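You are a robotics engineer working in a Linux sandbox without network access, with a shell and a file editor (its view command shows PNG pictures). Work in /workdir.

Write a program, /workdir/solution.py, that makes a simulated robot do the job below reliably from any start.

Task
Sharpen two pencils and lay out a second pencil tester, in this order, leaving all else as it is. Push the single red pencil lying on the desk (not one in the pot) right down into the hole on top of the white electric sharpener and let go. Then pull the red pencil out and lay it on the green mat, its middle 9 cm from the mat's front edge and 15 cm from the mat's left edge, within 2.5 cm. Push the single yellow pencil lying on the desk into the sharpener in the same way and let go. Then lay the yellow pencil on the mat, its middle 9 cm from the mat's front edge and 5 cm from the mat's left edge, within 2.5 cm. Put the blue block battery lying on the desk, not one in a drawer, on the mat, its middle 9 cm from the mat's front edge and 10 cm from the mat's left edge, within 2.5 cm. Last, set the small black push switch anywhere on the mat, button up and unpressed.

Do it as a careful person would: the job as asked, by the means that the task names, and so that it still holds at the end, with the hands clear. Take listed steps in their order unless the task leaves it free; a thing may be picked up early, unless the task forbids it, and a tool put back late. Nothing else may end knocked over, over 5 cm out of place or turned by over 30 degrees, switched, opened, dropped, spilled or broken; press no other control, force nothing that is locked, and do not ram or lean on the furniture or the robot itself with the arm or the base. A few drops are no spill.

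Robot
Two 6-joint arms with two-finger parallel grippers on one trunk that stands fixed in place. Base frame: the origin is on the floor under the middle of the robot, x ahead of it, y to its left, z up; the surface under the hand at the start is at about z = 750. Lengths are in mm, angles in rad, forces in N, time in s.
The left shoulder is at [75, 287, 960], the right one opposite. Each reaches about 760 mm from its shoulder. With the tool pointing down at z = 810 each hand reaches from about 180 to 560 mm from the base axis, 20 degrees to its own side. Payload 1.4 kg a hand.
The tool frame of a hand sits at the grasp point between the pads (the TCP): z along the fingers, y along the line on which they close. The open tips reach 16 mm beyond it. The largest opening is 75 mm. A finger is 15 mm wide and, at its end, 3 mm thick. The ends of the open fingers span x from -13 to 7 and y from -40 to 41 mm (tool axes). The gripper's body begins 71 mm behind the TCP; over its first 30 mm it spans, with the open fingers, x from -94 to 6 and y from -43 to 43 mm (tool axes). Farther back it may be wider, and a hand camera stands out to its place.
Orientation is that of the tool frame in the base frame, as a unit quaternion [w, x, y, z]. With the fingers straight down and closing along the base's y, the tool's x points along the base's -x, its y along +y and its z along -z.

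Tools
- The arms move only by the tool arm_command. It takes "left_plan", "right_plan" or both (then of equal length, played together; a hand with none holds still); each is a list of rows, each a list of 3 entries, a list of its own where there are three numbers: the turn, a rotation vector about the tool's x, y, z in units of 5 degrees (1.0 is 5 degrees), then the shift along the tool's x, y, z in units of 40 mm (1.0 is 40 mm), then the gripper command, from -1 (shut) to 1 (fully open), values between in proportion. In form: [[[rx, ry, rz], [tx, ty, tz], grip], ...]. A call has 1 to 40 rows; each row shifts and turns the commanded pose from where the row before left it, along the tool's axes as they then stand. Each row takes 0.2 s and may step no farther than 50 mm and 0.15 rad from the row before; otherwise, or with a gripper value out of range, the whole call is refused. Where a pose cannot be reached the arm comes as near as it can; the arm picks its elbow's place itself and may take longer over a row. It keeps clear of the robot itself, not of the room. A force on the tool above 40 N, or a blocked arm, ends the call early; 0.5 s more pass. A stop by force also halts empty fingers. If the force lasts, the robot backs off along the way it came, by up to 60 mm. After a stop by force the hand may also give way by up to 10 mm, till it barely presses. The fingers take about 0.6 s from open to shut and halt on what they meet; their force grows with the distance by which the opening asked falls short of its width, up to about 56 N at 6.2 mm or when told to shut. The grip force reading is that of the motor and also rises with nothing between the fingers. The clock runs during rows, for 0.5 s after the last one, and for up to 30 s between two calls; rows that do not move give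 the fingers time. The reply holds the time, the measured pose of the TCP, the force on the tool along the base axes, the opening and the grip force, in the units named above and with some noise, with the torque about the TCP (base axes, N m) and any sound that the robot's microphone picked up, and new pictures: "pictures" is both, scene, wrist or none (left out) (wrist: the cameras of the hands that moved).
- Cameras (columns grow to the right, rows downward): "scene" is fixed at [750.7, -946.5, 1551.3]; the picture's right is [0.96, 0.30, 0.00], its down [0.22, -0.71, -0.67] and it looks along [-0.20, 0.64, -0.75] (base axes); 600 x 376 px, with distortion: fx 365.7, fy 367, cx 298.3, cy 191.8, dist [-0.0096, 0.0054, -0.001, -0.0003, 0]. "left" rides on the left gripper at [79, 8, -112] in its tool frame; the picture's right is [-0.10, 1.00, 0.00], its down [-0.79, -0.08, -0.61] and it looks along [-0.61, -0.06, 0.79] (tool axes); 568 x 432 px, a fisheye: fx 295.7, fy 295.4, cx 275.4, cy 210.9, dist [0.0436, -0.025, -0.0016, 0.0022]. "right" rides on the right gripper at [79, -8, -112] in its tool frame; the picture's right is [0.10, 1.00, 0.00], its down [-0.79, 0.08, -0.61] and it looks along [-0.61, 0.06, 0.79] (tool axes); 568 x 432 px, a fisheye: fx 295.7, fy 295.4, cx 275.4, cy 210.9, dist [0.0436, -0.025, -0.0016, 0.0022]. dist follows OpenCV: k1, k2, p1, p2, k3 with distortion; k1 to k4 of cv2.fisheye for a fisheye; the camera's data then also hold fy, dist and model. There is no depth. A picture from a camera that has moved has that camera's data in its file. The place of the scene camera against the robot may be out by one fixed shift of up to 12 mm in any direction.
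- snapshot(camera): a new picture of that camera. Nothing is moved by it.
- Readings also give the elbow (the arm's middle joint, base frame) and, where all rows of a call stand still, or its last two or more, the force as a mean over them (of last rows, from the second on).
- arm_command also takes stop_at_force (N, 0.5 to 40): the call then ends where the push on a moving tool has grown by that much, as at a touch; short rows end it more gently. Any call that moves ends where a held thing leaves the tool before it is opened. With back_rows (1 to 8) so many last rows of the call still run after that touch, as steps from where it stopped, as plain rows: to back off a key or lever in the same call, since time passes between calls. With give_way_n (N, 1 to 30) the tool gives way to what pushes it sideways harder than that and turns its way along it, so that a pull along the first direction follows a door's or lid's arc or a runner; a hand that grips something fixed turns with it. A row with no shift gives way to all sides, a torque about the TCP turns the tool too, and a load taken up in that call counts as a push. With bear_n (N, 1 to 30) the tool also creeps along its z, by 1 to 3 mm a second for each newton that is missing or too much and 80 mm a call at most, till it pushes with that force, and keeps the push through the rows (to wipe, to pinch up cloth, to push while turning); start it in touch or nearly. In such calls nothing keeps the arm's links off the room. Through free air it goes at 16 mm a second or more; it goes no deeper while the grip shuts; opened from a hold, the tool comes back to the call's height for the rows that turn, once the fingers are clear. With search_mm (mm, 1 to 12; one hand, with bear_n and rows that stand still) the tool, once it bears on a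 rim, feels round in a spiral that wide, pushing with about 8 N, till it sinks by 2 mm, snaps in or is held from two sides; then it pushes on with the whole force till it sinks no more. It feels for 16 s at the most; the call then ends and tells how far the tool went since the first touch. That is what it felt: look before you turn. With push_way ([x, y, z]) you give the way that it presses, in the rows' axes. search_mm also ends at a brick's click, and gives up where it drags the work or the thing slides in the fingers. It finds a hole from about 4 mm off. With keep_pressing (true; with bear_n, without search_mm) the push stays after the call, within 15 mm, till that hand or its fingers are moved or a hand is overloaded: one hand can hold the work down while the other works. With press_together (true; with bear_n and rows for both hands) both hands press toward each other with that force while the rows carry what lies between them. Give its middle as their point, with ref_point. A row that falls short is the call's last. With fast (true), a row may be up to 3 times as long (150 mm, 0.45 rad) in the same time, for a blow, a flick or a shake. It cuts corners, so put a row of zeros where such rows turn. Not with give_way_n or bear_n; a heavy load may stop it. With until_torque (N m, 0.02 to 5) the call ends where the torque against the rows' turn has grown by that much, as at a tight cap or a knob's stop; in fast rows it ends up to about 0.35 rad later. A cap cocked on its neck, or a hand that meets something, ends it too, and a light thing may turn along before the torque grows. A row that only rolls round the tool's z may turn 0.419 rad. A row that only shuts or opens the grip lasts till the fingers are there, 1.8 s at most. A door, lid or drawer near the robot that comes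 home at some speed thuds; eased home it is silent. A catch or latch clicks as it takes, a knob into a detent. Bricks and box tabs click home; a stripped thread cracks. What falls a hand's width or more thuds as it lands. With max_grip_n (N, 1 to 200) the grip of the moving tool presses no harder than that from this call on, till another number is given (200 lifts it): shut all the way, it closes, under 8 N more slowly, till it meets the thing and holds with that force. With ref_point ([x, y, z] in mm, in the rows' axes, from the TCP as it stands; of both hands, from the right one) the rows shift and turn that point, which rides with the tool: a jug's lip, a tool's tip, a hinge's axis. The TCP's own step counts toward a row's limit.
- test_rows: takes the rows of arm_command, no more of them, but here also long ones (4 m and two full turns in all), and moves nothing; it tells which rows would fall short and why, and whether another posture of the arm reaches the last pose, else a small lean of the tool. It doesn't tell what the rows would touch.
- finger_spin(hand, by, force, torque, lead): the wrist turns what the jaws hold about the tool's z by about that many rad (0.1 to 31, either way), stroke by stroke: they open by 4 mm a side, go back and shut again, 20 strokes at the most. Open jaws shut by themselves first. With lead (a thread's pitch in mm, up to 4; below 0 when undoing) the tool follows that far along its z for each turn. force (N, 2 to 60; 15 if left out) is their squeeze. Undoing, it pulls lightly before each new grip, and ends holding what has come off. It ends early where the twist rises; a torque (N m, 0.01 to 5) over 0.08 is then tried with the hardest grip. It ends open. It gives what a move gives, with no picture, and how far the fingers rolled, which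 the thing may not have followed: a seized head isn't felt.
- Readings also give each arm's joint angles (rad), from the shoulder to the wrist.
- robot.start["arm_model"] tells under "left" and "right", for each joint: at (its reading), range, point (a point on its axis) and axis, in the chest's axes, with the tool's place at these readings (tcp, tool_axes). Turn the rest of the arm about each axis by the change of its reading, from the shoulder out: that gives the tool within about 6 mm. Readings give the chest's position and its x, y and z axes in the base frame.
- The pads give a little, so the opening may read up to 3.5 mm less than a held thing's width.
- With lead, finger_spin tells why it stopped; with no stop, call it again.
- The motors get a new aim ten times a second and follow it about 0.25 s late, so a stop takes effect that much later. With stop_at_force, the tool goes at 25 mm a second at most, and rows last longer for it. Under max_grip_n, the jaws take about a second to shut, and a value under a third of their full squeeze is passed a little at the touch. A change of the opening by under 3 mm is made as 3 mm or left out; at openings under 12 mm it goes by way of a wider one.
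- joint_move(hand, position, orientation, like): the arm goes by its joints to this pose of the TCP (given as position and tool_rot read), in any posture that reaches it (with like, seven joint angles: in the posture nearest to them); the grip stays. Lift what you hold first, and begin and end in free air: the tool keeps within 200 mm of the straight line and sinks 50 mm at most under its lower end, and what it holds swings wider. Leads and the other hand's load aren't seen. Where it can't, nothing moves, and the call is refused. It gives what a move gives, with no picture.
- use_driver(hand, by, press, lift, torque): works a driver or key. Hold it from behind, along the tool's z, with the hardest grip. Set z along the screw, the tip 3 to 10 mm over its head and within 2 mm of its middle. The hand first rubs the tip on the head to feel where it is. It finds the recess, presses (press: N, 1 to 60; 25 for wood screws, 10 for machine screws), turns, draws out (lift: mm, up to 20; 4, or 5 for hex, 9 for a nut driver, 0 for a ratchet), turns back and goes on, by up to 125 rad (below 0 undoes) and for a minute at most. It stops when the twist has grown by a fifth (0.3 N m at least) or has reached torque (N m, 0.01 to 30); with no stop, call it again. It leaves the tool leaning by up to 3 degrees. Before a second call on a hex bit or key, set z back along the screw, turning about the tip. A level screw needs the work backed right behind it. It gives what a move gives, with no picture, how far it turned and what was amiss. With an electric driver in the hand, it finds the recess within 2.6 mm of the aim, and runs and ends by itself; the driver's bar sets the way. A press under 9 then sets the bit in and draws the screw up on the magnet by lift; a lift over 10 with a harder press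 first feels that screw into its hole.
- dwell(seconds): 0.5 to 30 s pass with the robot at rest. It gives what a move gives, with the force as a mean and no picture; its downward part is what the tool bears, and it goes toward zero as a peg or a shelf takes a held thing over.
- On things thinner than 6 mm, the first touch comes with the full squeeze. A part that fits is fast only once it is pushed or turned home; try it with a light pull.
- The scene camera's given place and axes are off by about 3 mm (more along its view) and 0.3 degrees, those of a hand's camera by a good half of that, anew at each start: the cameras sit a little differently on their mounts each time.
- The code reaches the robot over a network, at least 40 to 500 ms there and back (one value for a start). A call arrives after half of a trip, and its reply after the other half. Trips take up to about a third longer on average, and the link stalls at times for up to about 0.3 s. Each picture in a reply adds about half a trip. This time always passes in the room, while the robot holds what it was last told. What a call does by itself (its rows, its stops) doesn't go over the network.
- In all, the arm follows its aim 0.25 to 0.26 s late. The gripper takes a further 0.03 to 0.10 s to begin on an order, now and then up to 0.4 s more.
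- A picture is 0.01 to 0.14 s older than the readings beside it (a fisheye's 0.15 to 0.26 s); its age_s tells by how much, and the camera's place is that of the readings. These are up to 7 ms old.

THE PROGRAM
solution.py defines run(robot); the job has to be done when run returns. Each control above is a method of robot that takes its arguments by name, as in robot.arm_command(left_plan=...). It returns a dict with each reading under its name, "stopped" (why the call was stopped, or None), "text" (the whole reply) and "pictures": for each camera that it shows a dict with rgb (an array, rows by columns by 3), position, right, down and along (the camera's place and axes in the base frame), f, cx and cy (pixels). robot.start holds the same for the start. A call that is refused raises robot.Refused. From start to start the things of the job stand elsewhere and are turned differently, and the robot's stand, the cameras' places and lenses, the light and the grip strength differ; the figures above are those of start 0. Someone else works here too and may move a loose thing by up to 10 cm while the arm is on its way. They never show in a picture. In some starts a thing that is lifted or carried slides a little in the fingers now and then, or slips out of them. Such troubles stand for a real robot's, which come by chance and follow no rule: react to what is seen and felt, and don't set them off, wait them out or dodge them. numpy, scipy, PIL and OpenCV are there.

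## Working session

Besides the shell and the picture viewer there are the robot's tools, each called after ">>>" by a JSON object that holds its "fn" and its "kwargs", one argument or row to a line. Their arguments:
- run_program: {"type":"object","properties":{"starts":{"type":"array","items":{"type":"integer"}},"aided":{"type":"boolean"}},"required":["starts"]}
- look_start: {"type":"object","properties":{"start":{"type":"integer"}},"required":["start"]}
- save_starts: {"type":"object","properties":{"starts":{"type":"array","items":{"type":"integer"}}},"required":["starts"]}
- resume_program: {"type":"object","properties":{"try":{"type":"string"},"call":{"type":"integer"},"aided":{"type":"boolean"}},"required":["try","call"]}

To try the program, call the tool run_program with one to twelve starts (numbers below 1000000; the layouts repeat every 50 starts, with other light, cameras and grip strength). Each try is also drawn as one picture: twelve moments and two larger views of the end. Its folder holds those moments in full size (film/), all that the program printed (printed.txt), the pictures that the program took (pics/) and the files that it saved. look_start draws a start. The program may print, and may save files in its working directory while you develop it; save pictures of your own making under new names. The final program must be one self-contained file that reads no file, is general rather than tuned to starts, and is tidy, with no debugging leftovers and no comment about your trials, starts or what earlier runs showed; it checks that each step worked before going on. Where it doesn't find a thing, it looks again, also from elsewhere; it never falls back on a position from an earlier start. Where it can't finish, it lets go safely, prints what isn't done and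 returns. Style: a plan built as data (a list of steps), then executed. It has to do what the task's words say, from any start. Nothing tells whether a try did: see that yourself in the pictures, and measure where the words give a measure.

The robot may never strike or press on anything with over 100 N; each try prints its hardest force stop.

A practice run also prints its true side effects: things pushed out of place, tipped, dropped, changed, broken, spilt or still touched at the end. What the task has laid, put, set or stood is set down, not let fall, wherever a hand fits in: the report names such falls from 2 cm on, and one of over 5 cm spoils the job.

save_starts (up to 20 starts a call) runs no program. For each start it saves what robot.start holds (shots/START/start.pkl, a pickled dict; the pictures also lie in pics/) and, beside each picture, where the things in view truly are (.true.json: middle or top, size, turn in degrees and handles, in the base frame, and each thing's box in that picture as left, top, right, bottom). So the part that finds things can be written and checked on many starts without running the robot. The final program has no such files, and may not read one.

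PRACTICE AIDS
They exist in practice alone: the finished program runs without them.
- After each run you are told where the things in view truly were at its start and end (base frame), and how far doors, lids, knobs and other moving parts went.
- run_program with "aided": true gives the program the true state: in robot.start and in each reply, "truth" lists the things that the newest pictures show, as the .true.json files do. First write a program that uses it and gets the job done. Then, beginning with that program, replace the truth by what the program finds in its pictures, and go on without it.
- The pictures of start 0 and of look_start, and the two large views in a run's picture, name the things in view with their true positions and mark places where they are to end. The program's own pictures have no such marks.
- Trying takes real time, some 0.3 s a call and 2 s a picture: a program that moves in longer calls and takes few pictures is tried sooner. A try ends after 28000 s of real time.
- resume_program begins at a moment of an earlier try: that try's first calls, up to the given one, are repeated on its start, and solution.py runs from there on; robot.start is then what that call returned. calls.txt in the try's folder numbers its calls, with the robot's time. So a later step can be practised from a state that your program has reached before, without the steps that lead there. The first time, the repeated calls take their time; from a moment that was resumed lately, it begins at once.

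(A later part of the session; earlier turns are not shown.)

```bash
cd /workdir && sed -n 900,1250p solution.py
```

```text
    best = np.inf, None
    for cost, place in places:
        if cost >= best[0]:
            break
        cost += crowding(room, thing, place, hold) + ill_luck(room, arm, place @ hold)
        joints = [arm.joints_for(tool) for tool in postures(place, hold)] if cost < best[0] else [None]
        if min(map(arm.slack, joints)) > SAFE_SLACK / 2:
            gap = min(room.clearances(arm, q, thing.width + PLAY).min() for q in joints)
            cost += 0.15 * max(0, 18 - gap)
            if gap > 3 and cost < best[0]:
                best = cost, place
    return best


def choose_grip(room, thing, source, targets):
    """The easiest grip that takes a thing from where it is to one of the targets, or None."""
    sources, depth = (all_round(source), 9.0) if upright(source) else (loosely(thing, source), thing.height / 2)
    options = []
    for arm, (cost, hold) in itertools.product(room.arms, holds(thing, depth)):
        starts = within_reach(arm, hold, sources)
        ends = starts and within_reach(arm, hold, targets)
        if ends:
            options.append((cost + starts[0][0] + ends[0][0], cost, arm, hold, starts, ends))
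    least, grip = np.inf, None
    for bound, cost, arm, hold, starts, ends in sorted(options, key=lambda entry: entry[0]):
        if bound >= least:
            break
        start_cost, start = best_place(room, thing, arm, hold, starts)
        cost += start_cost + best_place(room, thing, arm, hold, ends)[0]
        if cost < least:
            least, grip = cost, Grip(thing, arm, hold, start)
    return grip


def choose_pinch(room, middle, opening):
    """The arm and the pose, leaning away from the beam, that best bring the open fingers round a point."""
    best = np.inf, None, None
    for arm, tilt, past in itertools.product(room.arms, np.radians([12, 22, 30]), (6, 3, 0)):
        tips = [middle[0] - past, middle[1], DESK_Z]
        tool = resting(pose_with(turn([0, tilt, 0]) @ DOWN, FINGERTIP, tips), opening, DESK_Z)
        joints = [arm.joints_for(way) for way in (tool, backed(tool, LIFT), shifted(tool, AWAY_FROM_BEAM))]
        if min(map(arm.slack, joints)) > SAFE_SLACK:
            gap = min(room.clearances(arm, q, opening, floor=DESK_Z - 25).min() for q in joints)
            cost = 0.15 * max(0, 10 - gap) - 0.2 * past + tilt + 0.001 * np.linalg.norm(arm.base - middle)
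            cost += ill_luck(room, arm, tool)
            if gap > -2 and cost < best[0]:
                best = cost, arm, tool
    return best[1:]


# ---------------------------------------------------------------- looking about

SMALL = (BATTERY, SWITCH)
LOOSE = (RED, YELLOW, *SMALL)
# Where the cameras are pointed in a search, and the part of the desk that is searched, in the mat's frame.
SEARCH = [(-100, -50), (-200, -100), (40, 130), (90, -130), (-100, -260), (-130, 170), (-260, 60), (-260, -260),
          (170, 60), (120, -340), (0, 300), (-100, -450)]
SEARCH_AREA = ([-340, -600, -200], [240, 420, 200])


class Lookout:
    """Moves the hands' cameras about and keeps track of where things are."""

    def __init__(self, robot):
        self.robot, self.readings = robot, dict(robot.start)
        self.arms = [Arm(robot, side, self.readings) for side in ("left", "right")]
        self.room, self.last_seen, self.sureness, self.glimpses = None, {}, {}, []

    def travel(self, arm, q):
        """Go to a posture through free air, if need be by way of the arm's home."""
        if arm.slack(q) <= 0:
            raise Trouble("a pose is out of reach")
        way = self.room.way(arm, q)
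        if way is None and (detour := self.room.way(arm, arm.home)):
            arm.follow(detour)
            way = self.room.way(arm, q)
        if way is None:
            raise Trouble(f"the {arm.side} arm has no free way")
        arm.follow(way)

    def park(self, arm):
        if abs(arm.home - arm.joints()).max() > 0.1:
            if self.room.way(arm, arm.home) is None:
                self.travel(self.room.other(arm), self.room.other(arm).home)
            self.travel(arm, arm.home)

    def nearest_free_arm(self, point):
        """The nearer of the arms that hold nothing; the other one is parked."""
        arm = min((a for a in self.arms if not len(a.load)), key=lambda a: np.linalg.norm(a.base - point))
        self.park(self.room.other(arm))
        return arm

    def look(self, arm, picture=None):
        """A picture of the hand's camera; the mat in it keeps the arm's errors known."""
        view = View(picture or self.robot.snapshot(camera=arm.side)["pictures"][arm.side])
        view.pose = arm.true_pose() @ arm.mount
        fit = fit_to_mat(view, self.room.mat, rough=len(arm.sightings) < 2)
        if fit:
            arm.learn(*fit)
            view.pose = arm.true_pose() @ arm.mount
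        return view

    def views_of(self, arm, target, distance, elevation, avoid=()):
        """Pictures of a point, each from a new side."""
        sides, arm.opening = list(avoid), FULL_OPENING
        for side, q in self.room.viewpoints(arm, target, distance, elevation):
            way = all(abs(np.sin(side - used)) > 0.6 for used in sides) and self.room.way(arm, q)
            if way:
                sides.append(side)
                arm.follow(way)
                yield self.look(arm)

    def survey(self):
        """Find the mat, learn both arms' errors from pictures of it, and find the sharpener."""
        if self.room is None:
            self.find_the_mat()
        corner = self.room.mat[:3, 3]
        for arm in sorted(self.arms, key=lambda a: -np.linalg.norm(a.base - corner)):
            self.park(self.room.other(arm))
            spots = apply(self.room.mat, [[0, -40, 0], [40, -10, 0]] + self.room.dice.normal(size=3) * [15, 15, 0])
            for view in itertools.chain(*(self.views_of(arm, spot, 270, 62) for spot in spots)):
                if len(arm.sightings) >= 2:
                    self.notice_missing(view, corner)
                if len(arm.sightings) >= 4:
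                    break
        if min(len(arm.sightings) for arm in self.arms) < 3:
            raise Trouble("the hands' cameras saw too little of the mat")
        self.find(HOLE)

    def find_the_mat(self):
        at_start = self.readings["time"] == self.robot.start["time"]
        pictures = self.robot.start["pictures"] if at_start else self.robot.snapshot(camera="scene")["pictures"]
        mat = find_mat(View(pictures["scene"]))
        if mat is None:
            for arm in self.arms:
                arm.follow([arm.home])
            raise Trouble("the mat is not in view")
        self.room = Room(mat, self.arms)
        for arm in self.arms:
            self.look(arm, pictures.get(arm.side))

    def notice(self, view, thing, near, reach, share=1.0, twice=False):
        """Look for a thing round a point in a picture and note where it lies; True if it is there.

        That takes this share of its usual score and, if so asked, a second view that agrees.
        """
        def search(point, within):
            ground = DESK_Z if thing is HOLE else self.room.ground(point)
            return locate(view, thing, pose(self.room.mat[:3, :3], [*point[:2], ground + thing.level]), within)

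        score, frame = search(near, reach)
        if score > thing.enough / 2 and self.room.ground(frame[:3, 3]) != self.room.ground(near):
            score, frame = search(frame[:3, 3], 6)
        if score < share * thing.enough or box_distance(undo(self.room.mat, frame[:3, 3]), *SEARCH_AREA) > 0:
            return False
        if (twice or thing is HOLE) and not self.seen_from_elsewhere(thing, view.pose[:3, 3], frame[:3, 3]):
            return False
        old = self.room.places.get(thing)
        still = old is not None and np.linalg.norm(old[:3, 3] - frame[:3, 3]) < 25
        forward = self.sureness.get(thing, 1.0) * (old[:3, 0] @ frame[:3, 0]) if still else 0.0
        if thing.pencil:
            forward += cone_evidence(view, thing, frame)
            if abs(forward) < 0.1:
                return False
            self.sureness[thing] = abs(forward)
        frame = turned(frame, UP * np.pi * (forward < 0))
        frame = shifted(frame, thing.pencil * CONE / 2 * frame[:3, 0])
        self.room.places[thing] = raised(frame, thing.height / 2 - thing.level)
        if thing is HOLE:
            self.room.hole = frame[:3, 3]
        if thing is self.room.standing:
            self.room.standing = None
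        self.last_seen[thing] = frame[:3, 3]
        return True

    def seen_from_elsewhere(self, thing, eye, at):
        """Whether another view put the thing at the same point, as it does not for a lookalike at another height."""
        self.glimpses.append((eye, at))
        self.last_seen[thing] = at
        return any(np.linalg.norm(at - point) < 10 and np.linalg.norm(eye - place) > 80
                   for place, point in self.glimpses)

    def notice_missing(self, view, near):
        for thing in (*LOOSE, HOLE):
            if thing not in self.room.places:
                self.notice(view, thing, near, 230)

    def find(self, thing):
        """A thing's frame; if that is not known, look from one place after another."""
        if thing not in self.room.places and thing is self.room.standing:
            self.notice_standing(thing, self.watch_hole(self.nearest_free_arm(self.find(HOLE)[:3, 3])))
        spots = [apply(self.room.mat, [x, y, 0]) for x, y in SEARCH]
        if thing in self.last_seen:
            spots = [self.last_seen[thing], *sorted(spots, key=lambda s: np.linalg.norm(s - self.last_seen[thing]))]
        for spot in spots:
            if thing in self.room.places:
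                break
            spot = np.r_[spot[:2], DESK_Z + thing.level]
            views = itertools.islice(self.views_of(self.nearest_free_arm(spot), spot, 240, 65), 2)
            if not any(self.notice(view, thing, spot, 230) for view in views):
                if thing in SMALL and spot[0] < self.room.beam_front() + 125:
                    self.search_along_beam(thing, spot[1])
        if thing not in self.room.places:
            raise Trouble(f"the {thing.name} is nowhere to be seen")
        return self.room.places[thing]

    def search_along_beam(self, thing, y):
        """The robot's beam and the desk's edge cut into a thing's look, so a poorer one will do there."""
        spot = np.array([self.room.beam_front(), y, DESK_Z + thing.level])
        for view in itertools.islice(self.views_of(self.nearest_free_arm(spot), spot, 220, 45), 3):
            if any(self.notice(view, thing, spot + [0, along, 0], 32, 0.72, twice=True)
                   for along in (0, -55, 55, -110, 110)):
                return

    def lose(self, thing, why):
        """Forget where a thing is, so that it is looked for again."""
        self.room.places.pop(thing, None)
        raise Trouble(f"the {thing.name} {why}")

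    # -- at the sharpener

    def ring_in(self, view):
        score, frame = locate(view, HOLE, pose(np.eye(3), self.room.hole), 14)
        return frame[:3, 3] if score > 0.7 * HOLE.enough else None

    def by_the_hole(self, view):
        """The view, its camera shifted so that it sees the hole just where that is taken to be."""
        ring = self.ring_in(view)
        if ring is not None:
            view.pose = shifted(view.pose, self.room.hole - ring)
        return view

    def watch_hole(self, arm, avoid=()):
        """Pictures of the sharpener from up to two sides, which also give the hole's place anew."""
        views = list(itertools.islice(self.views_of(arm, self.room.hole + 30 * UP, 200, 36, avoid), 2))
        if not views:
            raise Trouble(f"the {arm.side} hand gets no view of the sharpener")
        rings = [ring for ring in map(self.ring_in, views) if ring is not None]
        if not rings:
            self.lose(HOLE, "is not where it was")
        self.room.hole = np.mean(rings, axis=0)
        return [self.by_the_hole(view) for view in views]

    def in_hole(self, thing):
        """The frame of a pencil that stands right down in the sharpener."""
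        return frame_along(-UP, level(0), self.room.hole + (thing.length / 2 - HOLE_DEPTH) * UP)

    def standing_in(self, views, thing, expected):
        """The frame of a pencil in the sharpener, or None; near the bottom, the hole's depth gives its height."""
        seen = triangulate(views, thing.blunt_half(), expected, min(2, len(views)))
        if seen is None or np.linalg.norm(undo(seen, self.room.hole)[1:]) > 9:
            return None
        over = apply(seen, thing.tip)[2] - (HOLE_Z - HOLE_DEPTH)
        return shifted(seen, over * seen[:3, 0]) if over < 10 else seen

    def notice_standing(self, thing, views):
        """Note how a pencil stands in the sharpener, if it does."""
        seen = self.standing_in(views, thing, self.in_hole(thing))
        if seen is not None:
            self.room.places[thing] = seen

    def free_spots(self, near):
        """Points of the mat, in its frame, round which a picture shows nothing but mat; the nearest first."""
        middle = apply(self.room.mat, [60, -170, 0])
        xs, ys = np.arange(0.0, 200), np.arange(-400.0, 0)
        grid = ground_grid(self.room.mat, xs, ys)
        for view in self.views_of(self.nearest_free_arm(middle), middle, 240, 70):
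            bare = cv2.morphologyEx(np.uint8(shades(view, grid, 1.0)["bare"] > 0.5), cv2.MORPH_CLOSE, np.ones((4, 4)))
            room = ndimage.distance_transform_edt(np.pad(bare, 1))[1:-1, 1:-1]
            spots = [(xs[i], ys[j]) for i, j in 20 * np.argwhere(room[::20, ::20] > 34)]
            if len(spots) > 3:
                return sorted(spots, key=lambda spot: np.linalg.norm(apply(self.room.mat, [*spot, 0]) - near))
        raise Trouble("no free spot shows on the mat")


# ---------------------------------------------------------------- handling things

NEAR_ENOUGH = 14.0
DOWN_ON_MIDDLE = pose_with(DOWN, FINGERTIP, np.zeros(3))


class Job(Lookout):
    """The steps of the job; each of them goes on from whatever an earlier attempt has left."""

    def __init__(self, robot):
        super().__init__(robot)
        self.grip = self.spots = self.working_at = None
        self.set_down, self.blocked = set(), 0

    def hand_to(self, arm, tool, waiting):
        """Bring a hand to the pose in which it waits before it goes on to work in the given one."""
        self.working_at = arm, tool
        self.park(self.room.other(arm))
        self.travel(arm, arm.joints_for(waiting))

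    def lying_at(self, thing, x, y, yaw):
        """The frame of a thing that lies at a point of the mat's frame."""
        frame = self.room.mat @ pose(turn(UP * yaw), [x, y, 0])
        return raised(frame, self.room.ground(frame[:3, 3]) - MAT_Z + thing.height / 2)

    def hole_places(self, thing):
        return all_round(self.in_hole(thing))

    def desk_places(self, thing):
        """Free frames in which a thing may be laid for a while."""
        places = [(abs(np.sin(yaw)) + 0.002 * abs(y + 60) + (x < 0), self.lying_at(thing, x, y, yaw))
                  for x, y in ((85, -50), (85, -100), *itertools.product((-95, -150), (-60, 30, -150)))
                  for yaw in np.radians(np.arange(0, 360, 30))]
        return [(cost, place) for cost, place in places if not crowding(self.room, thing, place, DOWN_ON_MIDDLE)]

    def place_for(self, grip, places):
        return best_place(self.room, grip.thing, grip.arm, grip.hold, within_reach(grip.arm, grip.hold, places))[1]

    # -- taking hold

    def pick_up(self, thing, targets):
        """Take a thing with a grip that serves for one of the targets."""
        for _ in range(4):
            place = self.find(thing)
            grip = choose_grip(self.room, thing, place, targets)
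            if self.hemmed_in(thing, grip):
                self.draw_out(thing)
            elif grip is None:
                self.bring_within_reach(thing, targets)
            elif self.take(grip):
                return
        raise Trouble(f"the {thing.name} could not be taken")

    def hemmed_in(self, thing, grip):
        """Whether the robot's beam keeps the hand from taking a small thing squarely and in full view."""
        middle = self.room.places[thing][:3, 3]
        if thing not in SMALL or middle[0] > self.room.beam_front() + 60:
            return False
        if grip is None:
            return True
        tool = grip.source @ grip.hold
        return abs(tool[2, 1]) > 0.2 or beam_gap(grip.arm, middle, (tool @ grip.arm.mount)[:3, 3]) < 8

    def draw_out(self, thing):
        """Pinch a thing from both sides, whichever way it points, and slide it away from the beam."""
        middle, opening = self.room.places.pop(thing)[:3, 3], thing.length + PLAY
        arm, tool = choose_pinch(self.room, middle, opening)
        if arm is None:
            raise Trouble(f"the {thing.name} is too far under the robot's beam")
        arm.set_opening(opening)
        self.hand_to(arm, tool, backed(tool, LIFT))
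        self.look(arm)
        arm.glide(backed(tool, thing.height + 12), step=10)
        arm.settle(backed(tool, thing.height + 12), within=(1.5, 1.5, 3))
        if arm.press_down(tool, (3, 6)) > 8:
            raise Trouble(f"the {thing.name} is in the fingers' way")
```

```bash
cd /workdir && sed -n 1250,1580p solution.py
```

```text
            raise Trouble(f"the {thing.name} is in the fingers' way")
        arm.set_opening(0)
        if arm.width() > 3:
            arm.glide(shifted(arm.true_pose(), AWAY_FROM_BEAM), step=8)
            self.last_seen[thing] = middle + AWAY_FROM_BEAM
        arm.set_opening(opening)
        arm.glide(backed(arm.true_pose(), LIFT), step=15)

    def bring_within_reach(self, thing, targets):
        """Lay a thing down where a hand can take it on to one of the targets."""
        places = self.desk_places(thing)
        while grip := choose_grip(self.room, thing, self.room.places[thing], places):
            place = self.place_for(grip, places)
            if choose_grip(self.room, thing, place, targets):
                if self.take(grip):
                    self.put_down([(0.0, place)])
                return
            places = [entry for entry in places if entry[1] is not place]
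        self.lose(thing, "is out of both hands' reach")

    def take(self, grip):
        return self.pull_out(grip) if upright(grip.source) else self.take_lying(grip)

    def take_lying(self, grip):
        """Go down to a thing, checking on the way that it is still there; False if it has moved."""
        thing, arm, hold, source = grip
        planned, crowded = self.room.places[thing], crowding(self.room, thing, source, hold)
        tool = source @ hold
        arm.set_opening(thing.width + PLAY)
        self.hand_to(arm, tool, backed(tool, LIFT))
        for height, reach in ((LIFT, 20), (thing.height + 9, 10)):
            if height < LIFT:
                arm.glide(backed(tool, height))
            view = self.look(arm)
            if not self.notice(view, thing, self.room.places[thing][:3, 3], reach, 0.8):
                if not self.notice(view, thing, planned[:3, 3], 130):
                    self.lose(thing, "is not where it was")
            if height == LIFT:
                for other in set(LOOSE) - {thing}:
                    self.notice(view, other, planned[:3, 3], 90)
            source = self.room.places[thing] @ np.linalg.inv(planned) @ grip.source
            shift, twist = difference(tool, source @ hold)
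            tool = source @ hold
            if (np.linalg.norm(shift) + 50 * np.linalg.norm(twist) > 14
                    or crowding(self.room, thing, source, hold) > crowded + 2):
                arm.glide(backed(grip.source @ hold, LIFT))
                return False
        arm.settle(backed(tool, height), within=(1.5, 1.5, 3))
        ground = self.room.ground(source[:3, 3])
        if arm.press_down(resting(tool, arm.opening, ground)) > 8:
            self.lose(thing, "is in the fingers' way")
        if abs(tool[2, 1]) > 0.1:
            arm.set_opening(thing.width + 4)
            arm.press_down(resting(tool, arm.opening, ground), (3,))
        self.shut(grip)
        arm.glide(backed(tool, LIFT), step=15)
        self.check_hold()
        return True

    def pull_out(self, grip):
        """Take the pencil that stands in the sharpener, set it upright so that it does not jam, and draw it out."""
        thing, arm, hold, source = grip
        arm.set_opening(thing.width + 2 * PLAY)
        self.hand_to(arm, source @ hold, backed(source @ hold, BACK_OFF))
        seen = self.standing_in([self.look(arm)], thing, source)
        if seen is None:
            self.lose(thing, "does not show in the sharpener")
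        # One picture gives no depth, but the pencil has to pass through the hole.
        seen = shifted(seen, undo(seen, self.room.hole)[2] * seen[:3, 2])
        tool = seen @ hold
        if min(arm.slack(arm.joints_for(way)) for way in postures(seen, hold)) < 0.02:
            raise Trouble(f"the {thing.name} cannot be drawn out from this side")
        arm.settle(backed(tool, BACK_OFF), within=(2, 2, 3))
        arm.glide(tool, step=8)
        arm.settle(tool, within=(1.2, 1.2, 3))
        self.shut(grip)
        for height, step in ((6, 4), (HOLE_DEPTH + 4, 6), (LIFT - 4, 12)):
            arm.glide(raised(straightened(seen) @ hold, height), step)
        self.check_hold()
        self.room.standing = None
        return True

    def shut(self, grip):
        del self.room.places[grip.thing]
        self.set_down.discard(grip.thing)
        self.keep(grip)
        grip.arm.set_opening(0)
        self.check_hold()

    def keep(self, grip):
        self.grip = grip
        points = undo(grip.hold, np.linspace(-grip.thing.tip, grip.thing.tip, 7))
        grip.arm.load = np.c_[points, np.full(7, grip.thing.width / 2 + 2)]

    def load_frame(self):
        return self.grip.arm.true_pose() @ np.linalg.inv(self.grip.hold)

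    def holding(self):
        thing, arm = self.grip[:2]
        return thing.width - 4.5 < arm.width() < thing.width + 5

    def check_hold(self):
        if not self.holding():
            raise Trouble(f"the {self.grip.thing.name} is not in the fingers")

    # -- letting go

    def target_for_load(self, targets):
        """The best of the targets for what the hand holds; if there is none, that is laid on the desk."""
        thing, place = self.grip.thing, self.place_for(self.grip, targets)
        if place is not None:
            return place
        place = self.place_for(self.grip, self.desk_places(thing))
        if place is not None:
            self.put_down([(0.0, place)])
        raise Trouble(f"the {thing.name} has to be taken anew")

    def release(self, play):
        """Open the fingers; only what they held until now counts as set down rather than dropped."""
        thing, arm = self.grip[:2]
        if self.holding():
            self.set_down.add(thing)
        self.last_seen[thing] = self.load_frame()[:3, 3]
        self.grip, arm.load, self.blocked = None, (), 0
        arm.set_opening(max(arm.width(), thing.width) + play)

    def put_down(self, targets):
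        """Lower the held thing until it rests, let go, and see where it lies."""
        thing, arm, hold, _ = self.grip
        place = self.target_for_load(targets)
        tool = resting(place @ hold, thing.width, self.room.ground(place[:3, 3]))
        self.hand_to(arm, tool, backed(tool, LIFT))
        self.look(arm)
        arm.glide(backed(tool, 14), step=15)
        arm.settle(backed(tool, 14), within=(2.5, 2.5, 4))
        self.check_hold()
        if arm.press_down(tool) > 11 + 4 * self.blocked:
            self.blocked += 1
            raise Trouble(f"something is in the way of the {thing.name}")
        self.release(PLAY)
        arm.glide(backed(tool, 20), step=10)
        arm.glide(backed(tool, LIFT))
        arm.set_opening(FULL_OPENING)
        self.room.places[thing] = frame_along(place[:3, 0], UP, place[:3, 3])
        if not self.notice(self.look(arm), thing, place[:3, 3], 40):
            del self.room.places[thing]

    def hold_over_hole(self):
        """Bring the held pencil over the sharpener and measure it there; gives the frame that it has to reach."""
        self.find(HOLE)
        thing, arm, hold, _ = self.grip
        place = self.target_for_load(self.hole_places(thing))
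        self.hand_to(arm, place @ hold, raised(place @ hold, LIFT))
        arm.settle(raised(place @ hold, LIFT), within=(4, 4, 4))
        own, old_hole = self.look(arm), self.room.hole
        views = self.watch_hole(self.room.other(arm), [bearing(own.pose[:3, 3] - old_hole)])
        self.check_hold()
        held = self.load_frame()
        seen = triangulate(views, thing, held)
        seen = triangulate([own, *views], thing, held) if seen is None else seen
        if seen is None:
            raise Trouble(f"the {thing.name} does not show over the sharpener")
        self.keep(self.grip._replace(hold=np.linalg.inv(seen) @ arm.true_pose()))
        return shifted(place, self.room.hole - old_hole)

    def line_up(self, place):
        """Bring the point just over the hole under the other hand's camera; gives the tool's pose at the bottom."""
        thing, arm, hold, _ = self.grip
        error = np.zeros(3)
        for _ in range(3):
            tool = shifted(place @ hold, -error * [1, 1, 0])
            arm.settle(raised(tool, HOLE_DEPTH + 9), undo(hold, thing.tip), within=(1, 1, 2.5), tries=8)
            held = self.load_frame()
            seen = triangulate([self.by_the_hole(self.look(self.room.other(arm)))], thing, held, sides=1)
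            if seen is None:
                break
            error = apply(seen, thing.tip) - apply(held, thing.tip)
            if np.linalg.norm(error[:2]) > 4:
                break
            if np.linalg.norm((apply(seen, thing.tip) - self.room.hole)[:2]) < 2.2:
                return tool
        raise Trouble(f"the {thing.name} is not over the hole")

    def insert(self):
        """Push the held pencil down into the hole, let go, and see how it stands."""
        tool = self.line_up(self.hold_over_hole())
        thing, arm, hold, _ = self.grip
        watcher, tip = self.room.other(arm), undo(hold, thing.tip)
        self.room.standing = thing
        for depth in (4, 13):
            arm.glide(raised(tool, HOLE_DEPTH - depth), step=4)
        if apply(arm.true_pose(), tip)[2] > HOLE_Z - 7:
            raise Trouble(f"the {thing.name} has met the hole's rim")
        arm.glide(raised(tool, 10), step=5)
        arm.press_down(tool, (2, 7, 12, 17))
        self.release(2 * PLAY)
        self.back_away(arm)
        self.readings.update(self.robot.dwell(seconds=3))
        self.notice_standing(thing, [self.look(arm), self.by_the_hole(self.look(watcher))])

    def back_away(self, arm):
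        """Draw the open fingers back from a standing pencil, swinging round it where the wrist needs that."""
        tool = arm.true_pose()
        ends = [backed(pose_with(turn(UP * swing) @ tool[:3, :3], FINGERTIP, apply(tool, FINGERTIP)), BACK_OFF)
                for swing in (0, 0.2, -0.2)]
        arm.glide(max(ends, key=lambda end: min(arm.slack(arm.joints_for(end)), SAFE_SLACK)), step=10)

    def recover(self):
        """After trouble: forget a load that is gone, and draw the hands out of tight places."""
        if self.working_at:
            self.room.troubled.append(self.working_at)
            self.working_at = None
        if self.grip and not self.holding():
            if upright(self.load_frame()):
                self.room.standing = self.grip.thing
            self.release(PLAY)
        for arm in self.arms:
            tool = arm.true_pose()
            lowest = min(apply(tool, [FINGERTIP, *(ball[:3] for ball in arm.load)]), key=lambda point: point[2])
            at_hole = self.room.hole is not None and np.linalg.norm((lowest - self.room.hole)[:2]) < 40
            rise = (HOLE_Z + 30 if at_hole else MAT_Z + 50) - lowest[2]
            if len(arm.load):
                if rise > 0:
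                    arm.glide(raised(tool, rise), step=8)
            elif arm.opening < FULL_OPENING and at_hole:
                self.back_away(arm)
            elif arm.opening < FULL_OPENING and rise > 0:
                arm.glide(backed(tool, rise), step=10)
        if self.grip:
            self.room.standing = None

    def finish(self):
        """Lay down what is still held and take both hands clear."""
        if self.grip:
            self.put_down(self.desk_places(self.grip.thing))
        for arm in self.arms:
            self.park(arm)

    # -- the steps

    def is_right_down(self, thing):
        place = self.find(thing)
        return upright(place) and apply(place, thing.tip)[2] < HOLE_Z - HOLE_DEPTH + 7

    def sharpen(self, thing):
        if not self.grip:
            self.find(HOLE)
            if thing in self.set_down and self.is_right_down(thing):
                return
            self.pick_up(thing, self.hole_places(thing))
        self.insert()
        if not self.is_right_down(thing):
            raise Trouble(f"the {thing.name} is not right down in the sharpener")

    def lies_at(self, thing, spot):
        x, y, _ = undo(self.room.mat, self.find(thing)[:3, 3])
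        if spot is None:
            return box_distance(np.array([x, y]), [0, -MAT_WIDTH], [MAT_DEPTH, 0]) < -thing.length / 2 - 3
        return np.hypot(x - spot[0], y + spot[1]) < NEAR_ENOUGH

    def mat_places(self, thing, spot):
        """Frames in which a thing may be laid, the neatest being the cheapest."""
        if spot is None:
            if not self.grip:
                self.spots = self.free_spots(self.find(thing)[:3, 3])[:24:3]
            points = [(0.1 * rank, x, y) for rank, (x, y) in enumerate(self.spots)]
        else:
            points = [(0.0, spot[0], -spot[1]), (2.0, spot[0] - 8, -spot[1])]
        yaws = np.radians([0, 12, -12, 22, -22] if thing.pencil else [0, 20, -20, 45, -45, 90])
        return [place for (cost, x, y), yaw, flip in itertools.product(points, yaws, (0, np.pi))
                for place in leaning(self.lying_at(thing, x, y, yaw + flip),
                                     cost + (6 if thing.pencil else 1) * abs(yaw), 2 + thing.pencil)]

    def lay(self, thing, spot):
        """Lay a thing so far from the mat's front and left edges, or with no spot anywhere on the mat."""
        if thing in self.set_down and self.lies_at(thing, spot):
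            return
        targets = self.mat_places(thing, spot)
        if not self.grip:
            self.pick_up(thing, targets)
        self.put_down(targets)
        if not self.lies_at(thing, spot):
            raise Trouble(f"the {thing.name} does not lie where it should")

    def check_layout(self):
        """Look at everything that was laid once more, and put right what is not in its place."""
        laid = [arguments for _, action, *arguments in PLAN if action is Job.lay]
        if not self.grip:
            middle = np.mean([self.last_seen[thing] for thing, _ in laid], axis=0)
            for view in itertools.islice(self.views_of(self.nearest_free_arm(middle), middle, 260, 70), 1):
                for thing, _ in laid:
                    if not self.notice(view, thing, self.last_seen[thing], 25):
                        self.room.places.pop(thing, None)
        for thing, spot in sorted(laid, key=lambda entry: not (self.grip and entry[0] is self.grip.thing)):
            self.lay(thing, spot)

    def attempt(self, action, *arguments, times=15):
        """Try a step until it works; False if it never does."""
        for _ in range(times):
            try:
                action(self, *arguments)
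                return True
            except (Trouble, self.robot.Refused, np.linalg.LinAlgError) as trouble:
                print("Trouble:", trouble)
                if self.room and action is not Job.recover:
                    self.attempt(Job.recover, times=2)
        return False


PLAN = [
    ("look over the desk", Job.survey),
    ("push the red pencil into the sharpener", Job.sharpen, RED),
    ("lay the red pencil on the mat", Job.lay, RED, (90, 150)),
    ("push the yellow pencil into the sharpener", Job.sharpen, YELLOW),
    ("lay the yellow pencil on the mat", Job.lay, YELLOW, (90, 50)),
    ("put the battery on the mat", Job.lay, BATTERY, (90, 100)),
    ("set the push switch on the mat", Job.lay, SWITCH, None),
    ("check the layout", Job.check_layout),
]


def run(robot):
    job = Job(robot)
    for number, (words, action, *arguments) in enumerate(PLAN):
        if not job.attempt(action, *arguments):
            print("Not done:", "; ".join(step[0] for step in PLAN[number:]))
            break
        print("Done:", words)
    if job.room and not job.attempt(Job.finish, times=3):
        print("Not done: take the hands clear")
```

>>> {"fn": "run_program", "kwargs": {
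  "starts": [5016,5107,5204,5325,5440,5528,5605,5709,5839,5945,6020,6135],
  "aided": false
}}

```text
start 5016: the program ran to its end; ended at 681 s after 301 calls; force stops 0; side effects: none; picture: runs/034_start5016/film.png
truly, at the start (base frame, mm): blunt pencil middle [304.0, -9.0, 753.0], turned 0.0 degrees; sharpener hole top [490.0, 170.0, 810.0], turned -90.0 degrees; craft mat middle [666.0, -300.0, 751.0], turned -90.0 degrees; blunt pencil middle [347.0, 20.0, 753.0], turned 180.0 degrees; block battery middle [374.0, -100.0, 759.0], turned -90.0 degrees; push switch middle [195.0, -137.0, 753.0], turned -72.0 degrees; electric pencil sharpener middle [490.0, 170.0, 798.0], turned -90.0 degrees; shavings drawer middle [475.0, 170.0, 764.0], slid to 0.0 (shut 0.0, open 48.0); beech block middle [403.0, 311.0, 754.0], turned -103.0 degrees; acrylic bar middle [437.0, 294.0, 752.0], turned -88.0 degrees; steel bar middle [471.0, 318.0, 752.0], turned -96.0 degrees; glued pencil middle [627.0, -218.0, 762.0], turned 9.0 degrees; copper strip middle [505.0, 300.0, 751.0], turned -81.0 degrees; glued pencil middle [631.0, -252.0, 762.0], turned 9.0 degrees; taped battery middle [644.0, -232.0, 762.0], turned -81.0 degrees; release card middle [501.0, -480.0, 753.0], turned -87.0 degrees
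truly, at the end (base frame, mm): blunt pencil middle [526.0, -160.0, 756.0], turned -2.0 degrees; sharpener hole top [490.0, 170.0, 810.0], turned -90.0 degrees; craft mat middle [666.0, -300.0, 751.0], turned -90.0 degrees; blunt pencil middle [532.0, -52.0, 756.0], turned -1.0 degrees; block battery middle [532.0, -100.0, 762.0], turned -90.0 degrees; beech block middle [403.0, 311.0, 754.0], turned -103.0 degrees; tester button middle [267.0, 550.0, 777.0], slid to -0.0 (shut 0.0, open 2.0); acrylic bar middle [437.0, 294.0, 752.0], turned -88.0 degrees; finished pencil tester middle [272.0, 550.0, 762.0], turned -90.0 degrees; glass test dish middle [445.0, 420.0, 765.0], turned -90.0 degrees; steel bar middle [471.0, 318.0, 752.0], turned -96.0 degrees; water beaker middle [440.0, 525.0, 796.0], turned -90.0 degrees; electric pencil sharpener middle [490.0, 170.0, 798.0], turned -90.0 degrees; copper strip middle [505.0, 300.0, 751.0], turned -81.0 degrees; shavings drawer middle [475.0, 170.0, 764.0], slid to 0.0 (shut 0.0, open 48.0); release card middle [501.0, -480.0, 753.0], turned -87.0 degrees
truly, parts that move: shavings drawer slides from 0 (shut) to 48 (open) mm: 0 at the start, 0 to 0 on the way, 0 at the end; tester button slides from 0 (shut) to 2 (open) mm: -0 at the start, -0 to -0 on the way, -0 at the end; push switch button slides from 0 (shut) to 2 (open) mm: -0 at the start, -0 to -0 on the way, -0 at the end; top right parts cabinet drawer slides from 0 (shut) to 125 (open) mm: 0 at the start, 0 to 0 on the way, 0 at the end; middle right parts cabinet drawer slides from 0 (shut) to 125 (open) mm: 0 at the start, 0 to 0 on the way, 0 at the end; sharpener power switch turns from -10 (shut) to 10 (open) degrees: 10 at the start, 10 to 10 on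 the way, 10 at the end; lamp button slides from 0 (shut) to 3 (open) mm: -0 at the start, -0 to -0 on the way, -0 at the end
Done: look over the desk
Done: push the red pencil into the sharpener
Done: lay the red pencil on the mat
Done: push the yellow pencil into the sharpener
Done: lay the yellow pencil on the mat
Done: put the battery on the mat
Trouble: the push switch is too far under the robot's beam
Trouble: the push switch is nowhere to be seen
Trouble: the push switch is too far under the robot's beam
Trouble: the push switch is too far under the robot's beam
Trouble: the push switch is too far under the robot's beam
Trouble: the push switch is too far under the robot's beam
Trouble: the push switch is too far under the robot's beam
Trouble: the push switch is too far under the robot's beam
Trouble: the push switch is too far under the robot's beam
Trouble: the push switch is too far under the robot's beam
Trouble: the push switch is too far under the robot's beam
Trouble: the push switch is too far under the robot's beam
Trouble: the push switch is too far under the robot's beam
Trouble: the push switch is too far under the robot's beam
Trouble: the push switch is too far under the robot's beam
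Not done: set the push switch on the mat; check the layout

start 5107: the program ran to its end; ended at 351 s after 185 calls; force stops 0; side effects: none; picture: runs/034_start5107/film.png
truly, at the start (base frame, mm): blunt pencil middle [360.0, -62.0, 753.0], turned 0.0 degrees; sharpener hole top [540.0, 120.0, 810.0], turned -90.0 degrees; craft mat middle [716.0, -350.0, 751.0], turned -90.0 degrees; blunt pencil middle [406.0, -15.0, 753.0], turned 180.0 degrees; block battery middle [424.0, -150.0, 759.0], turned -90.0 degrees; push switch middle [211.0, -222.0, 753.0], turned -168.0 degrees; push switch button middle [211.0, -222.0, 759.0], slid to -0.0 (shut 0.0, open 2.0); electric pencil sharpener middle [540.0, 120.0, 798.0], turned -90.0 degrees; shavings drawer middle [525.0, 120.0, 764.0], slid to 0.0 (shut 0.0, open 48.0); beech block middle [453.0, 261.0, 754.0], turned -103.0 degrees; acrylic bar middle [487.0, 244.0, 752.0], turned -88.0 degrees; steel bar middle [521.0, 268.0, 752.0], turned -96.0 degrees; copper strip middle [555.0, 250.0, 751.0], turned -81.0 degrees; glued pencil middle [677.0, -268.0, 762.0], turned 9.0 degrees; wire middle [686.0, -280.0, 772.0]; glued pencil middle [681.0, -302.0, 762.0], turned 9.0 degrees
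truly, at the end (base frame, mm): blunt pencil middle [583.0, -197.0, 756.0], turned 159.0 degrees; sharpener hole top [540.0, 120.0, 810.0], turned -90.0 degrees; craft mat middle [716.0, -350.0, 751.0], turned -90.0 degrees; blunt pencil middle [581.0, -101.0, 756.0], turned 0.0 degrees; block battery middle [587.0, -148.0, 762.0], turned -91.0 degrees; push switch middle [531.0, -233.0, 756.0], turned 90.0 degrees; finished pencil tester middle [322.0, 500.0, 762.0], turned -90.0 degrees; beech block middle [453.0, 261.0, 754.0], turned -103.0 degrees; glass test dish middle [495.0, 370.0, 765.0], turned -90.0 degrees; water beaker middle [490.0, 475.0, 796.0], turned -90.0 degrees; acrylic bar middle [487.0, 244.0, 752.0], turned -88.0 degrees; steel bar middle [521.0, 268.0, 752.0], turned -96.0 degrees; roll of clear tape middle [470.0, 565.0, 759.0], turned -90.0 degrees; copper strip middle [555.0, 250.0, 751.0], turned -81.0 degrees; tape strip middle [549.0, -497.0, 754.0], its own corners [[529.0, -487.0, 754.0], [529.0, -506.0, 754.0], [568.0, -507.0, 758.0], [568.0, -488.0, 758.0]], 100% lying open; electric pencil sharpener middle [540.0, 120.0, 798.0], turned -90.0 degrees
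truly, parts that move: push switch button slides from 0 (shut) to 2 (open) mm: -0 at the start, -0 to -0 on the way, -0 at the end; shavings drawer slides from 0 (shut) to 48 (open) mm: 0 at the start, 0 to 0 on the way, 0 at the end; tester button slides from 0 (shut) to 2 (open) mm: -0 at the start, -0 to -0 on the way, -0 at the end; sharpener power switch turns from -10 (shut) to 10 (open) degrees: 10 at the start, 10 to 10 on the way, 10 at the end; top right parts cabinet drawer slides from 0 (shut) to 125 (open) mm: 0 at the start, 0 to 0 on the way, 0 at the end; middle right parts cabinet drawer slides from 0 (shut) to 125 (open) mm: 0 at the start, 0 to 0 on the way, 0 at the end
Done: look over the desk
Done: push the red pencil into the sharpener
Done: lay the red pencil on the mat
Done: push the yellow pencil into the sharpener
Done: lay the yellow pencil on the mat
Done: put the battery on the mat
Done: set the push switch on the mat
Done: check the layout

start 5204: the program ran to its end; ended at 359 s after 202 calls; force stops 0; side effects: none; picture: runs/034_start5204/film.png
truly, at the start (base frame, mm): blunt pencil middle [398.0, -110.0, 753.0], turned 0.0 degrees; sharpener hole top [540.0, 120.0, 810.0], turned -90.0 degrees; craft mat middle [716.0, -350.0, 751.0], turned -90.0 degrees; blunt pencil middle [391.0, -79.0, 753.0], turned -180.0 degrees; block battery middle [424.0, -150.0, 759.0], turned -90.0 degrees; push switch middle [286.0, -215.0, 753.0], turned -44.0 degrees; electric pencil sharpener middle [540.0, 120.0, 798.0], turned -90.0 degrees; shavings drawer middle [525.0, 120.0, 764.0], slid to 0.0 (shut 0.0, open 48.0); beech block middle [453.0, 261.0, 754.0], turned -103.0 degrees; acrylic bar middle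 [487.0, 244.0, 752.0], turned -88.0 degrees; steel bar middle [521.0, 268.0, 752.0], turned -96.0 degrees; glued pencil middle [677.0, -267.0, 762.0], turned 9.0 degrees; glued pencil middle [681.0, -302.0, 762.0], turned 9.0 degrees; release card middle [551.0, -530.0, 753.0], turned -87.0 degrees; copper strip middle [555.0, 250.0, 751.0], turned -81.0 degrees; taped battery middle [694.0, -282.0, 762.0], turned -81.0 degrees
truly, at the end (base frame, mm): blunt pencil middle [578.0, -196.0, 756.0], turned -180.0 degrees; sharpener hole top [540.0, 120.0, 810.0], turned -90.0 degrees; craft mat middle [716.0, -350.0, 751.0], turned -90.0 degrees; blunt pencil middle [580.0, -106.0, 756.0], turned 0.0 degrees; block battery middle [586.0, -146.0, 762.0], turned -89.0 degrees; push switch middle [528.0, -247.0, 756.0], turned 0.0 degrees; finished pencil tester middle [322.0, 500.0, 762.0], turned -90.0 degrees; beech block middle [453.0, 261.0, 754.0], turned -103.0 degrees; glass test dish middle [495.0, 370.0, 765.0], turned -90.0 degrees; water beaker middle [490.0, 475.0, 796.0], turned -90.0 degrees; acrylic bar middle [487.0, 244.0, 752.0], turned -88.0 degrees; steel bar middle [521.0, 268.0, 752.0], turned -96.0 degrees; roll of clear tape middle [470.0, 565.0, 759.0], turned -90.0 degrees; copper strip middle [555.0, 250.0, 751.0], turned -81.0 degrees; electric pencil sharpener middle [540.0, 120.0, 798.0], turned -90.0 degrees; tape strip middle [549.0, -497.0, 754.0], its own corners [[530.0, -487.0, 754.0], [529.0, -506.0, 754.0], [568.0, -507.0, 758.0], [569.0, -488.0, 758.0]], 100% lying open
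truly, parts that move: shavings drawer slides from 0 (shut) to 48 (open) mm: 0 at the start, 0 to 0 on the way, 0 at the end; push switch button slides from 0 (shut) to 2 (open) mm: -0 at the start, -0 to -0 on the way, -0 at the end; sharpener power switch turns from -10 (shut) to 10 (open) degrees: 10 at the start, 10 to 10 on the way, 10 at the end; top right parts cabinet drawer slides from 0 (shut) to 125 (open) mm: 0 at the start, 0 to 0 on the way, 0 at the end; tester button slides from 0 (shut) to 2 (open) mm: -0 at the start, -0 to -0 on the way, -0 at the end; middle right parts cabinet drawer slides from 0 (shut) to 125 (open) mm: 0 at the start, 0 to 0 on the way, 0 at the end
Done: look over the desk
Done: push the red pencil into the sharpener
Trouble: the red pencil does not lie where it should
Done: lay the red pencil on the mat
Done: push the yellow pencil into the sharpener
Done: lay the yellow pencil on the mat
Done: put the battery on the mat
Done: set the push switch on the mat
Done: check the layout

start 5325: the program ran to its end; ended at 365 s after 190 calls; force stops 0; side effects: none; picture: runs/034_start5325/film.png
truly, at the start (base frame, mm): blunt pencil middle [353.0, -65.0, 753.0], turned 0.0 degrees; sharpener hole top [490.0, 170.0, 810.0], turned -90.0 degrees; craft mat middle [666.0, -300.0, 751.0], turned -90.0 degrees; blunt pencil middle [351.0, 10.0, 753.0], turned 180.0 degrees; block battery middle [374.0, -100.0, 759.0], turned -90.0 degrees; push switch middle [202.0, -56.0, 753.0], turned -82.0 degrees; push switch button middle [202.0, -56.0, 759.0], slid to -0.0 (shut 0.0, open 2.0); electric pencil sharpener middle [490.0, 170.0, 798.0], turned -90.0 degrees; shavings drawer middle [475.0, 170.0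, 764.0], slid to 0.0 (shut 0.0, open 48.0); beech block middle [403.0, 311.0, 754.0], turned -103.0 degrees; acrylic bar middle [437.0, 294.0, 752.0], turned -88.0 degrees; glued pencil middle [627.0, -218.0, 762.0], turned 9.0 degrees; wire middle [636.0, -230.0, 772.0]; glued pencil middle [631.0, -252.0, 762.0], turned 9.0 degrees; steel bar middle [471.0, 318.0, 752.0], turned -96.0 degrees; taped battery middle [644.0, -232.0, 762.0], turned -81.0 degrees
truly, at the end (base frame, mm): blunt pencil middle [536.0, -151.0, 756.0], turned 167.0 degrees; sharpener hole top [490.0, 170.0, 810.0], turned -90.0 degrees; craft mat middle [666.0, -300.0, 751.0], turned -90.0 degrees; blunt pencil middle [531.0, -54.0, 756.0], turned 0.0 degrees; block battery middle [537.0, -97.0, 762.0], turned -90.0 degrees; push switch middle [481.0, -180.0, 756.0], turned 180.0 degrees; beech block middle [403.0, 311.0, 754.0], turned -103.0 degrees; acrylic bar middle [437.0, 294.0, 752.0], turned -88.0 degrees; finished pencil tester middle [272.0, 550.0, 762.0], turned -90.0 degrees; glass test dish middle [445.0, 420.0, 765.0], turned -90.0 degrees; steel bar middle [471.0, 318.0, 752.0], turned -96.0 degrees; water beaker middle [440.0, 525.0, 796.0], turned -90.0 degrees; electric pencil sharpener middle [490.0, 170.0, 798.0], turned -90.0 degrees; copper strip middle [505.0, 300.0, 751.0], turned -81.0 degrees; tape strip middle [499.0, -447.0, 754.0], its own corners [[480.0, -437.0, 754.0], [479.0, -456.0, 754.0], [518.0, -457.0, 758.0], [518.0, -438.0, 758.0]], 100% lying open; shavings drawer middle [475.0, 170.0, 764.0], slid to 0.0 (shut 0.0, open 48.0)
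truly, parts that move: push switch button slides from 0 (shut) to 2 (open) mm: -0 at the start, -0 to -0 on the way, -0 at the end; shavings drawer slides from 0 (shut) to 48 (open) mm: 0 at the start, 0 to 0 on the way, 0 at the end; tester button slides from 0 (shut) to 2 (open) mm: -0 at the start, -0 to -0 on the way, -0 at the end; top right parts cabinet drawer slides from 0 (shut) to 125 (open) mm: 0 at the start, 0 to 0 on the way, 0 at the end; sharpener power switch turns from -10 (shut) to 10 (open) degrees: 10 at the start, 10 to 10 on the way, 10 at the end; middle right parts cabinet drawer slides from 0 (shut) to 125 (open) mm: 0 at the start, 0 to 0 on the way, 0 at the end
Done: look over the desk
Done: push the red pencil into the sharpener
Done: lay the red pencil on the mat
Done: push the yellow pencil into the sharpener
Done: lay the yellow pencil on the mat
Done: put the battery on the mat
Done: set the push switch on the mat
Done: check the layout

start 5440: the program ran to its end; ended at 685 s after 264 calls; force stops 0; side effects: none; picture: runs/034_start5440/film.png
truly, at the start (base frame, mm): blunt pencil middle [349.0, -54.0, 753.0], turned 0.0 degrees; sharpener hole top [490.0, 120.0, 810.0], turned -90.0 degrees; craft mat middle [666.0, -350.0, 751.0], turned -90.0 degrees; blunt pencil middle [332.0, 24.0, 753.0], turned 180.0 degrees; block battery middle [374.0, -150.0, 759.0], turned -90.0 degrees; push switch middle [206.0, -204.0, 753.0], turned -114.0 degrees; electric pencil sharpener middle [490.0, 120.0, 798.0], turned -90.0 degrees; shavings drawer middle [475.0, 120.0, 764.0], slid to 0.0 (shut 0.0, open 48.0); beech block middle [403.0, 261.0, 754.0], turned -103.0 degrees; acrylic bar middle [437.0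, 244.0, 752.0], turned -88.0 degrees; steel bar middle [471.0, 268.0, 752.0], turned -96.0 degrees; glued pencil middle [627.0, -268.0, 762.0], turned 9.0 degrees; copper strip middle [505.0, 250.0, 751.0], turned -81.0 degrees; glued pencil middle [631.0, -302.0, 762.0], turned 9.0 degrees; taped battery middle [644.0, -282.0, 762.0], turned -81.0 degrees; release card middle [501.0, -530.0, 753.0], turned -87.0 degrees
truly, at the end (base frame, mm): blunt pencil middle [561.0, -216.0, 756.0], turned 154.0 degrees; sharpener hole top [490.0, 120.0, 810.0], turned -90.0 degrees; craft mat middle [666.0, -350.0, 751.0], turned -90.0 degrees; blunt pencil middle [332.0, 24.0, 753.0], turned 180.0 degrees; block battery middle [374.0, -150.0, 759.0], turned -90.0 degrees; push switch middle [206.0, -204.0, 753.0], turned -114.0 degrees; finished pencil tester middle [272.0, 500.0, 762.0], turned -90.0 degrees; beech block middle [403.0, 261.0, 754.0], turned -103.0 degrees; glass test dish middle [445.0, 370.0, 765.0], turned -90.0 degrees; water beaker middle [440.0, 475.0, 796.0], turned -90.0 degrees; acrylic bar middle [437.0, 244.0, 752.0], turned -88.0 degrees; steel bar middle [471.0, 268.0, 752.0], turned -96.0 degrees; copper strip middle [505.0, 250.0, 751.0], turned -81.0 degrees; roll of clear tape middle [420.0, 565.0, 759.0], turned -90.0 degrees; electric pencil sharpener middle [490.0, 120.0, 798.0], turned -90.0 degrees; pencil middle [511.0, 577.0, 828.0], turned -76.0 degrees
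truly, parts that move: shavings drawer slides from 0 (shut) to 48 (open) mm: 0 at the start, 0 to 0 on the way, 0 at the end; push switch button slides from 0 (shut) to 2 (open) mm: -0 at the start, -0 to -0 on the way, -0 at the end; tester button slides from 0 (shut) to 2 (open) mm: -0 at the start, -0 to -0 on the way, -0 at the end; top right parts cabinet drawer slides from 0 (shut) to 125 (open) mm: 0 at the start, 0 to 0 on the way, 0 at the end; sharpener power switch turns from -10 (shut) to 10 (open) degrees: 10 at the start, 10 to 10 on the way, 10 at the end
Done: look over the desk
Done: push the red pencil into the sharpener
Trouble: the red pencil does not show in the sharpener
Trouble: the red pencil does not show in the sharpener
Trouble: the red pencil does not show in the sharpener
Trouble: the left arm was stopped: out of reach
Trouble: the red pencil does not show in the sharpener
Trouble: the red pencil does not show in the sharpener
Trouble: the red pencil does not show in the sharpener
Trouble: the red pencil does not show in the sharpener
Trouble: the red pencil does not show in the sharpener
Trouble: the red pencil does not show in the sharpener
Trouble: the red pencil does not lie where it should
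Trouble: the red pencil is not in the fingers
Trouble: the red pencil is not in the fingers
Trouble: the red pencil is not in the fingers
Trouble: the red pencil is not in the fingers
Not done: lay the red pencil on the mat; push the yellow pencil into the sharpener; lay the yellow pencil on the mat; put the battery on the mat; set the push switch on the mat; check the layout

start 5528: the program ran to its end; ended at 318 s after 171 calls; force stops 0; side effects: none; picture: runs/034_start5528/film.png
truly, at the start (base frame, mm): blunt pencil middle [379.0, -39.0, 753.0], turned 0.0 degrees; sharpener hole top [540.0, 170.0, 810.0], turned -90.0 degrees; craft mat middle [716.0, -300.0, 751.0], turned -90.0 degrees; blunt pencil middle [399.0, 4.0, 753.0], turned 180.0 degrees; block battery middle [424.0, -100.0, 759.0], turned -90.0 degrees; push switch middle [371.0, -174.0, 753.0], turned -14.0 degrees; electric pencil sharpener middle [540.0, 170.0, 798.0], turned -90.0 degrees; shavings drawer middle [525.0, 170.0, 764.0], slid to 0.0 (shut 0.0, open 48.0); beech block middle [453.0, 311.0, 754.0], turned -103.0 degrees; acrylic bar middle [487.0, 294.0, 752.0], turned -88.0 degrees; steel bar middle [521.0, 318.0, 752.0], turned -96.0 degrees; copper strip middle [555.0, 300.0, 751.0], turned -81.0 degrees
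truly, at the end (base frame, mm): blunt pencil middle [582.0, -153.0, 756.0], turned 2.0 degrees; sharpener hole top [540.0, 170.0, 810.0], turned -90.0 degrees; craft mat middle [716.0, -300.0, 751.0], turned -90.0 degrees; blunt pencil middle [579.0, -50.0, 756.0], turned 0.0 degrees; block battery middle [592.0, -95.0, 762.0], turned -88.0 degrees; push switch middle [526.0, -197.0, 756.0], turned 0.0 degrees; beech block middle [453.0, 311.0, 754.0], turned -103.0 degrees; finished pencil tester middle [322.0, 550.0, 762.0], turned -90.0 degrees; acrylic bar middle [487.0, 294.0, 752.0], turned -88.0 degrees; glass test dish middle [495.0, 420.0, 765.0], turned -90.0 degrees; steel bar middle [521.0, 318.0, 752.0], turned -96.0 degrees; water beaker middle [490.0, 525.0, 796.0], turned -90.0 degrees; electric pencil sharpener middle [540.0, 170.0, 798.0], turned -90.0 degrees; copper strip middle [555.0, 300.0, 751.0], turned -81.0 degrees; shavings drawer middle [525.0, 170.0, 764.0], slid to 0.0 (shut 0.0, open 48.0); tape strip middle [549.0, -447.0, 754.0], its own corners [[530.0, -437.0, 754.0], [529.0, -456.0, 754.0], [568.0, -457.0, 758.0], [568.0, -438.0, 758.0]], 100% lying open
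truly, parts that move: shavings drawer slides from 0 (shut) to 48 (open) mm: 0 at the start, 0 to 0 on the way, 0 at the end; push switch button slides from 0 (shut) to 2 (open) mm: -0 at the start, -0 to -0 on the way, -0 at the end; tester button slides from 0 (shut) to 2 (open) mm: -0 at the start, -0 to -0 on the way, -0 at the end; lamp button slides from 0 (shut) to 3 (open) mm: -0 at the start, -0 to -0 on the way, -0 at the end; sharpener power switch turns from -10 (shut) to 10 (open) degrees: 10 at the start, 10 to 10 on the way, 10 at the end; top right parts cabinet drawer slides from 0 (shut) to 125 (open) mm: 0 at the start, 0 to 0 on the way, 0 at the end
Done: look over the desk
Done: push the red pencil into the sharpener
Done: lay the red pencil on the mat
Done: push the yellow pencil into the sharpener
Done: lay the yellow pencil on the mat
Done: put the battery on the mat
Done: set the push switch on the mat
Done: check the layout

start 5605: the program ran to its end; ended at 370 s after 209 calls; force stops 0; side effects: none; picture: runs/034_start5605/film.png
truly, at the start (base frame, mm): blunt pencil middle [318.0, -58.0, 753.0], turned 0.0 degrees; sharpener hole top [490.0, 170.0, 810.0], turned -90.0 degrees; craft mat middle [666.0, -300.0, 751.0], turned -90.0 degrees; blunt pencil middle [346.0, 4.0, 753.0], turned 180.0 degrees; block battery middle [374.0, -100.0, 759.0], turned -90.0 degrees; push switch middle [240.0, -236.0, 753.0], turned -1.0 degrees; electric pencil sharpener middle [490.0, 170.0, 798.0], turned -90.0 degrees; shavings drawer middle [475.0, 170.0, 764.0], slid to 0.0 (shut 0.0, open 48.0); beech block middle [403.0, 311.0, 754.0], turned -103.0 degrees; acrylic bar middle [437.0, 294.0, 752.0], turned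 -88.0 degrees; steel bar middle [471.0, 318.0, 752.0], turned -96.0 degrees; copper strip middle [505.0, 300.0, 751.0], turned -81.0 degrees; glued pencil middle [627.0, -218.0, 762.0], turned 9.0 degrees; glued pencil middle [631.0, -252.0, 762.0], turned 9.0 degrees; taped battery middle [644.0, -232.0, 762.0], turned -81.0 degrees; glass test dish middle [445.0, 420.0, 765.0], turned -90.0 degrees
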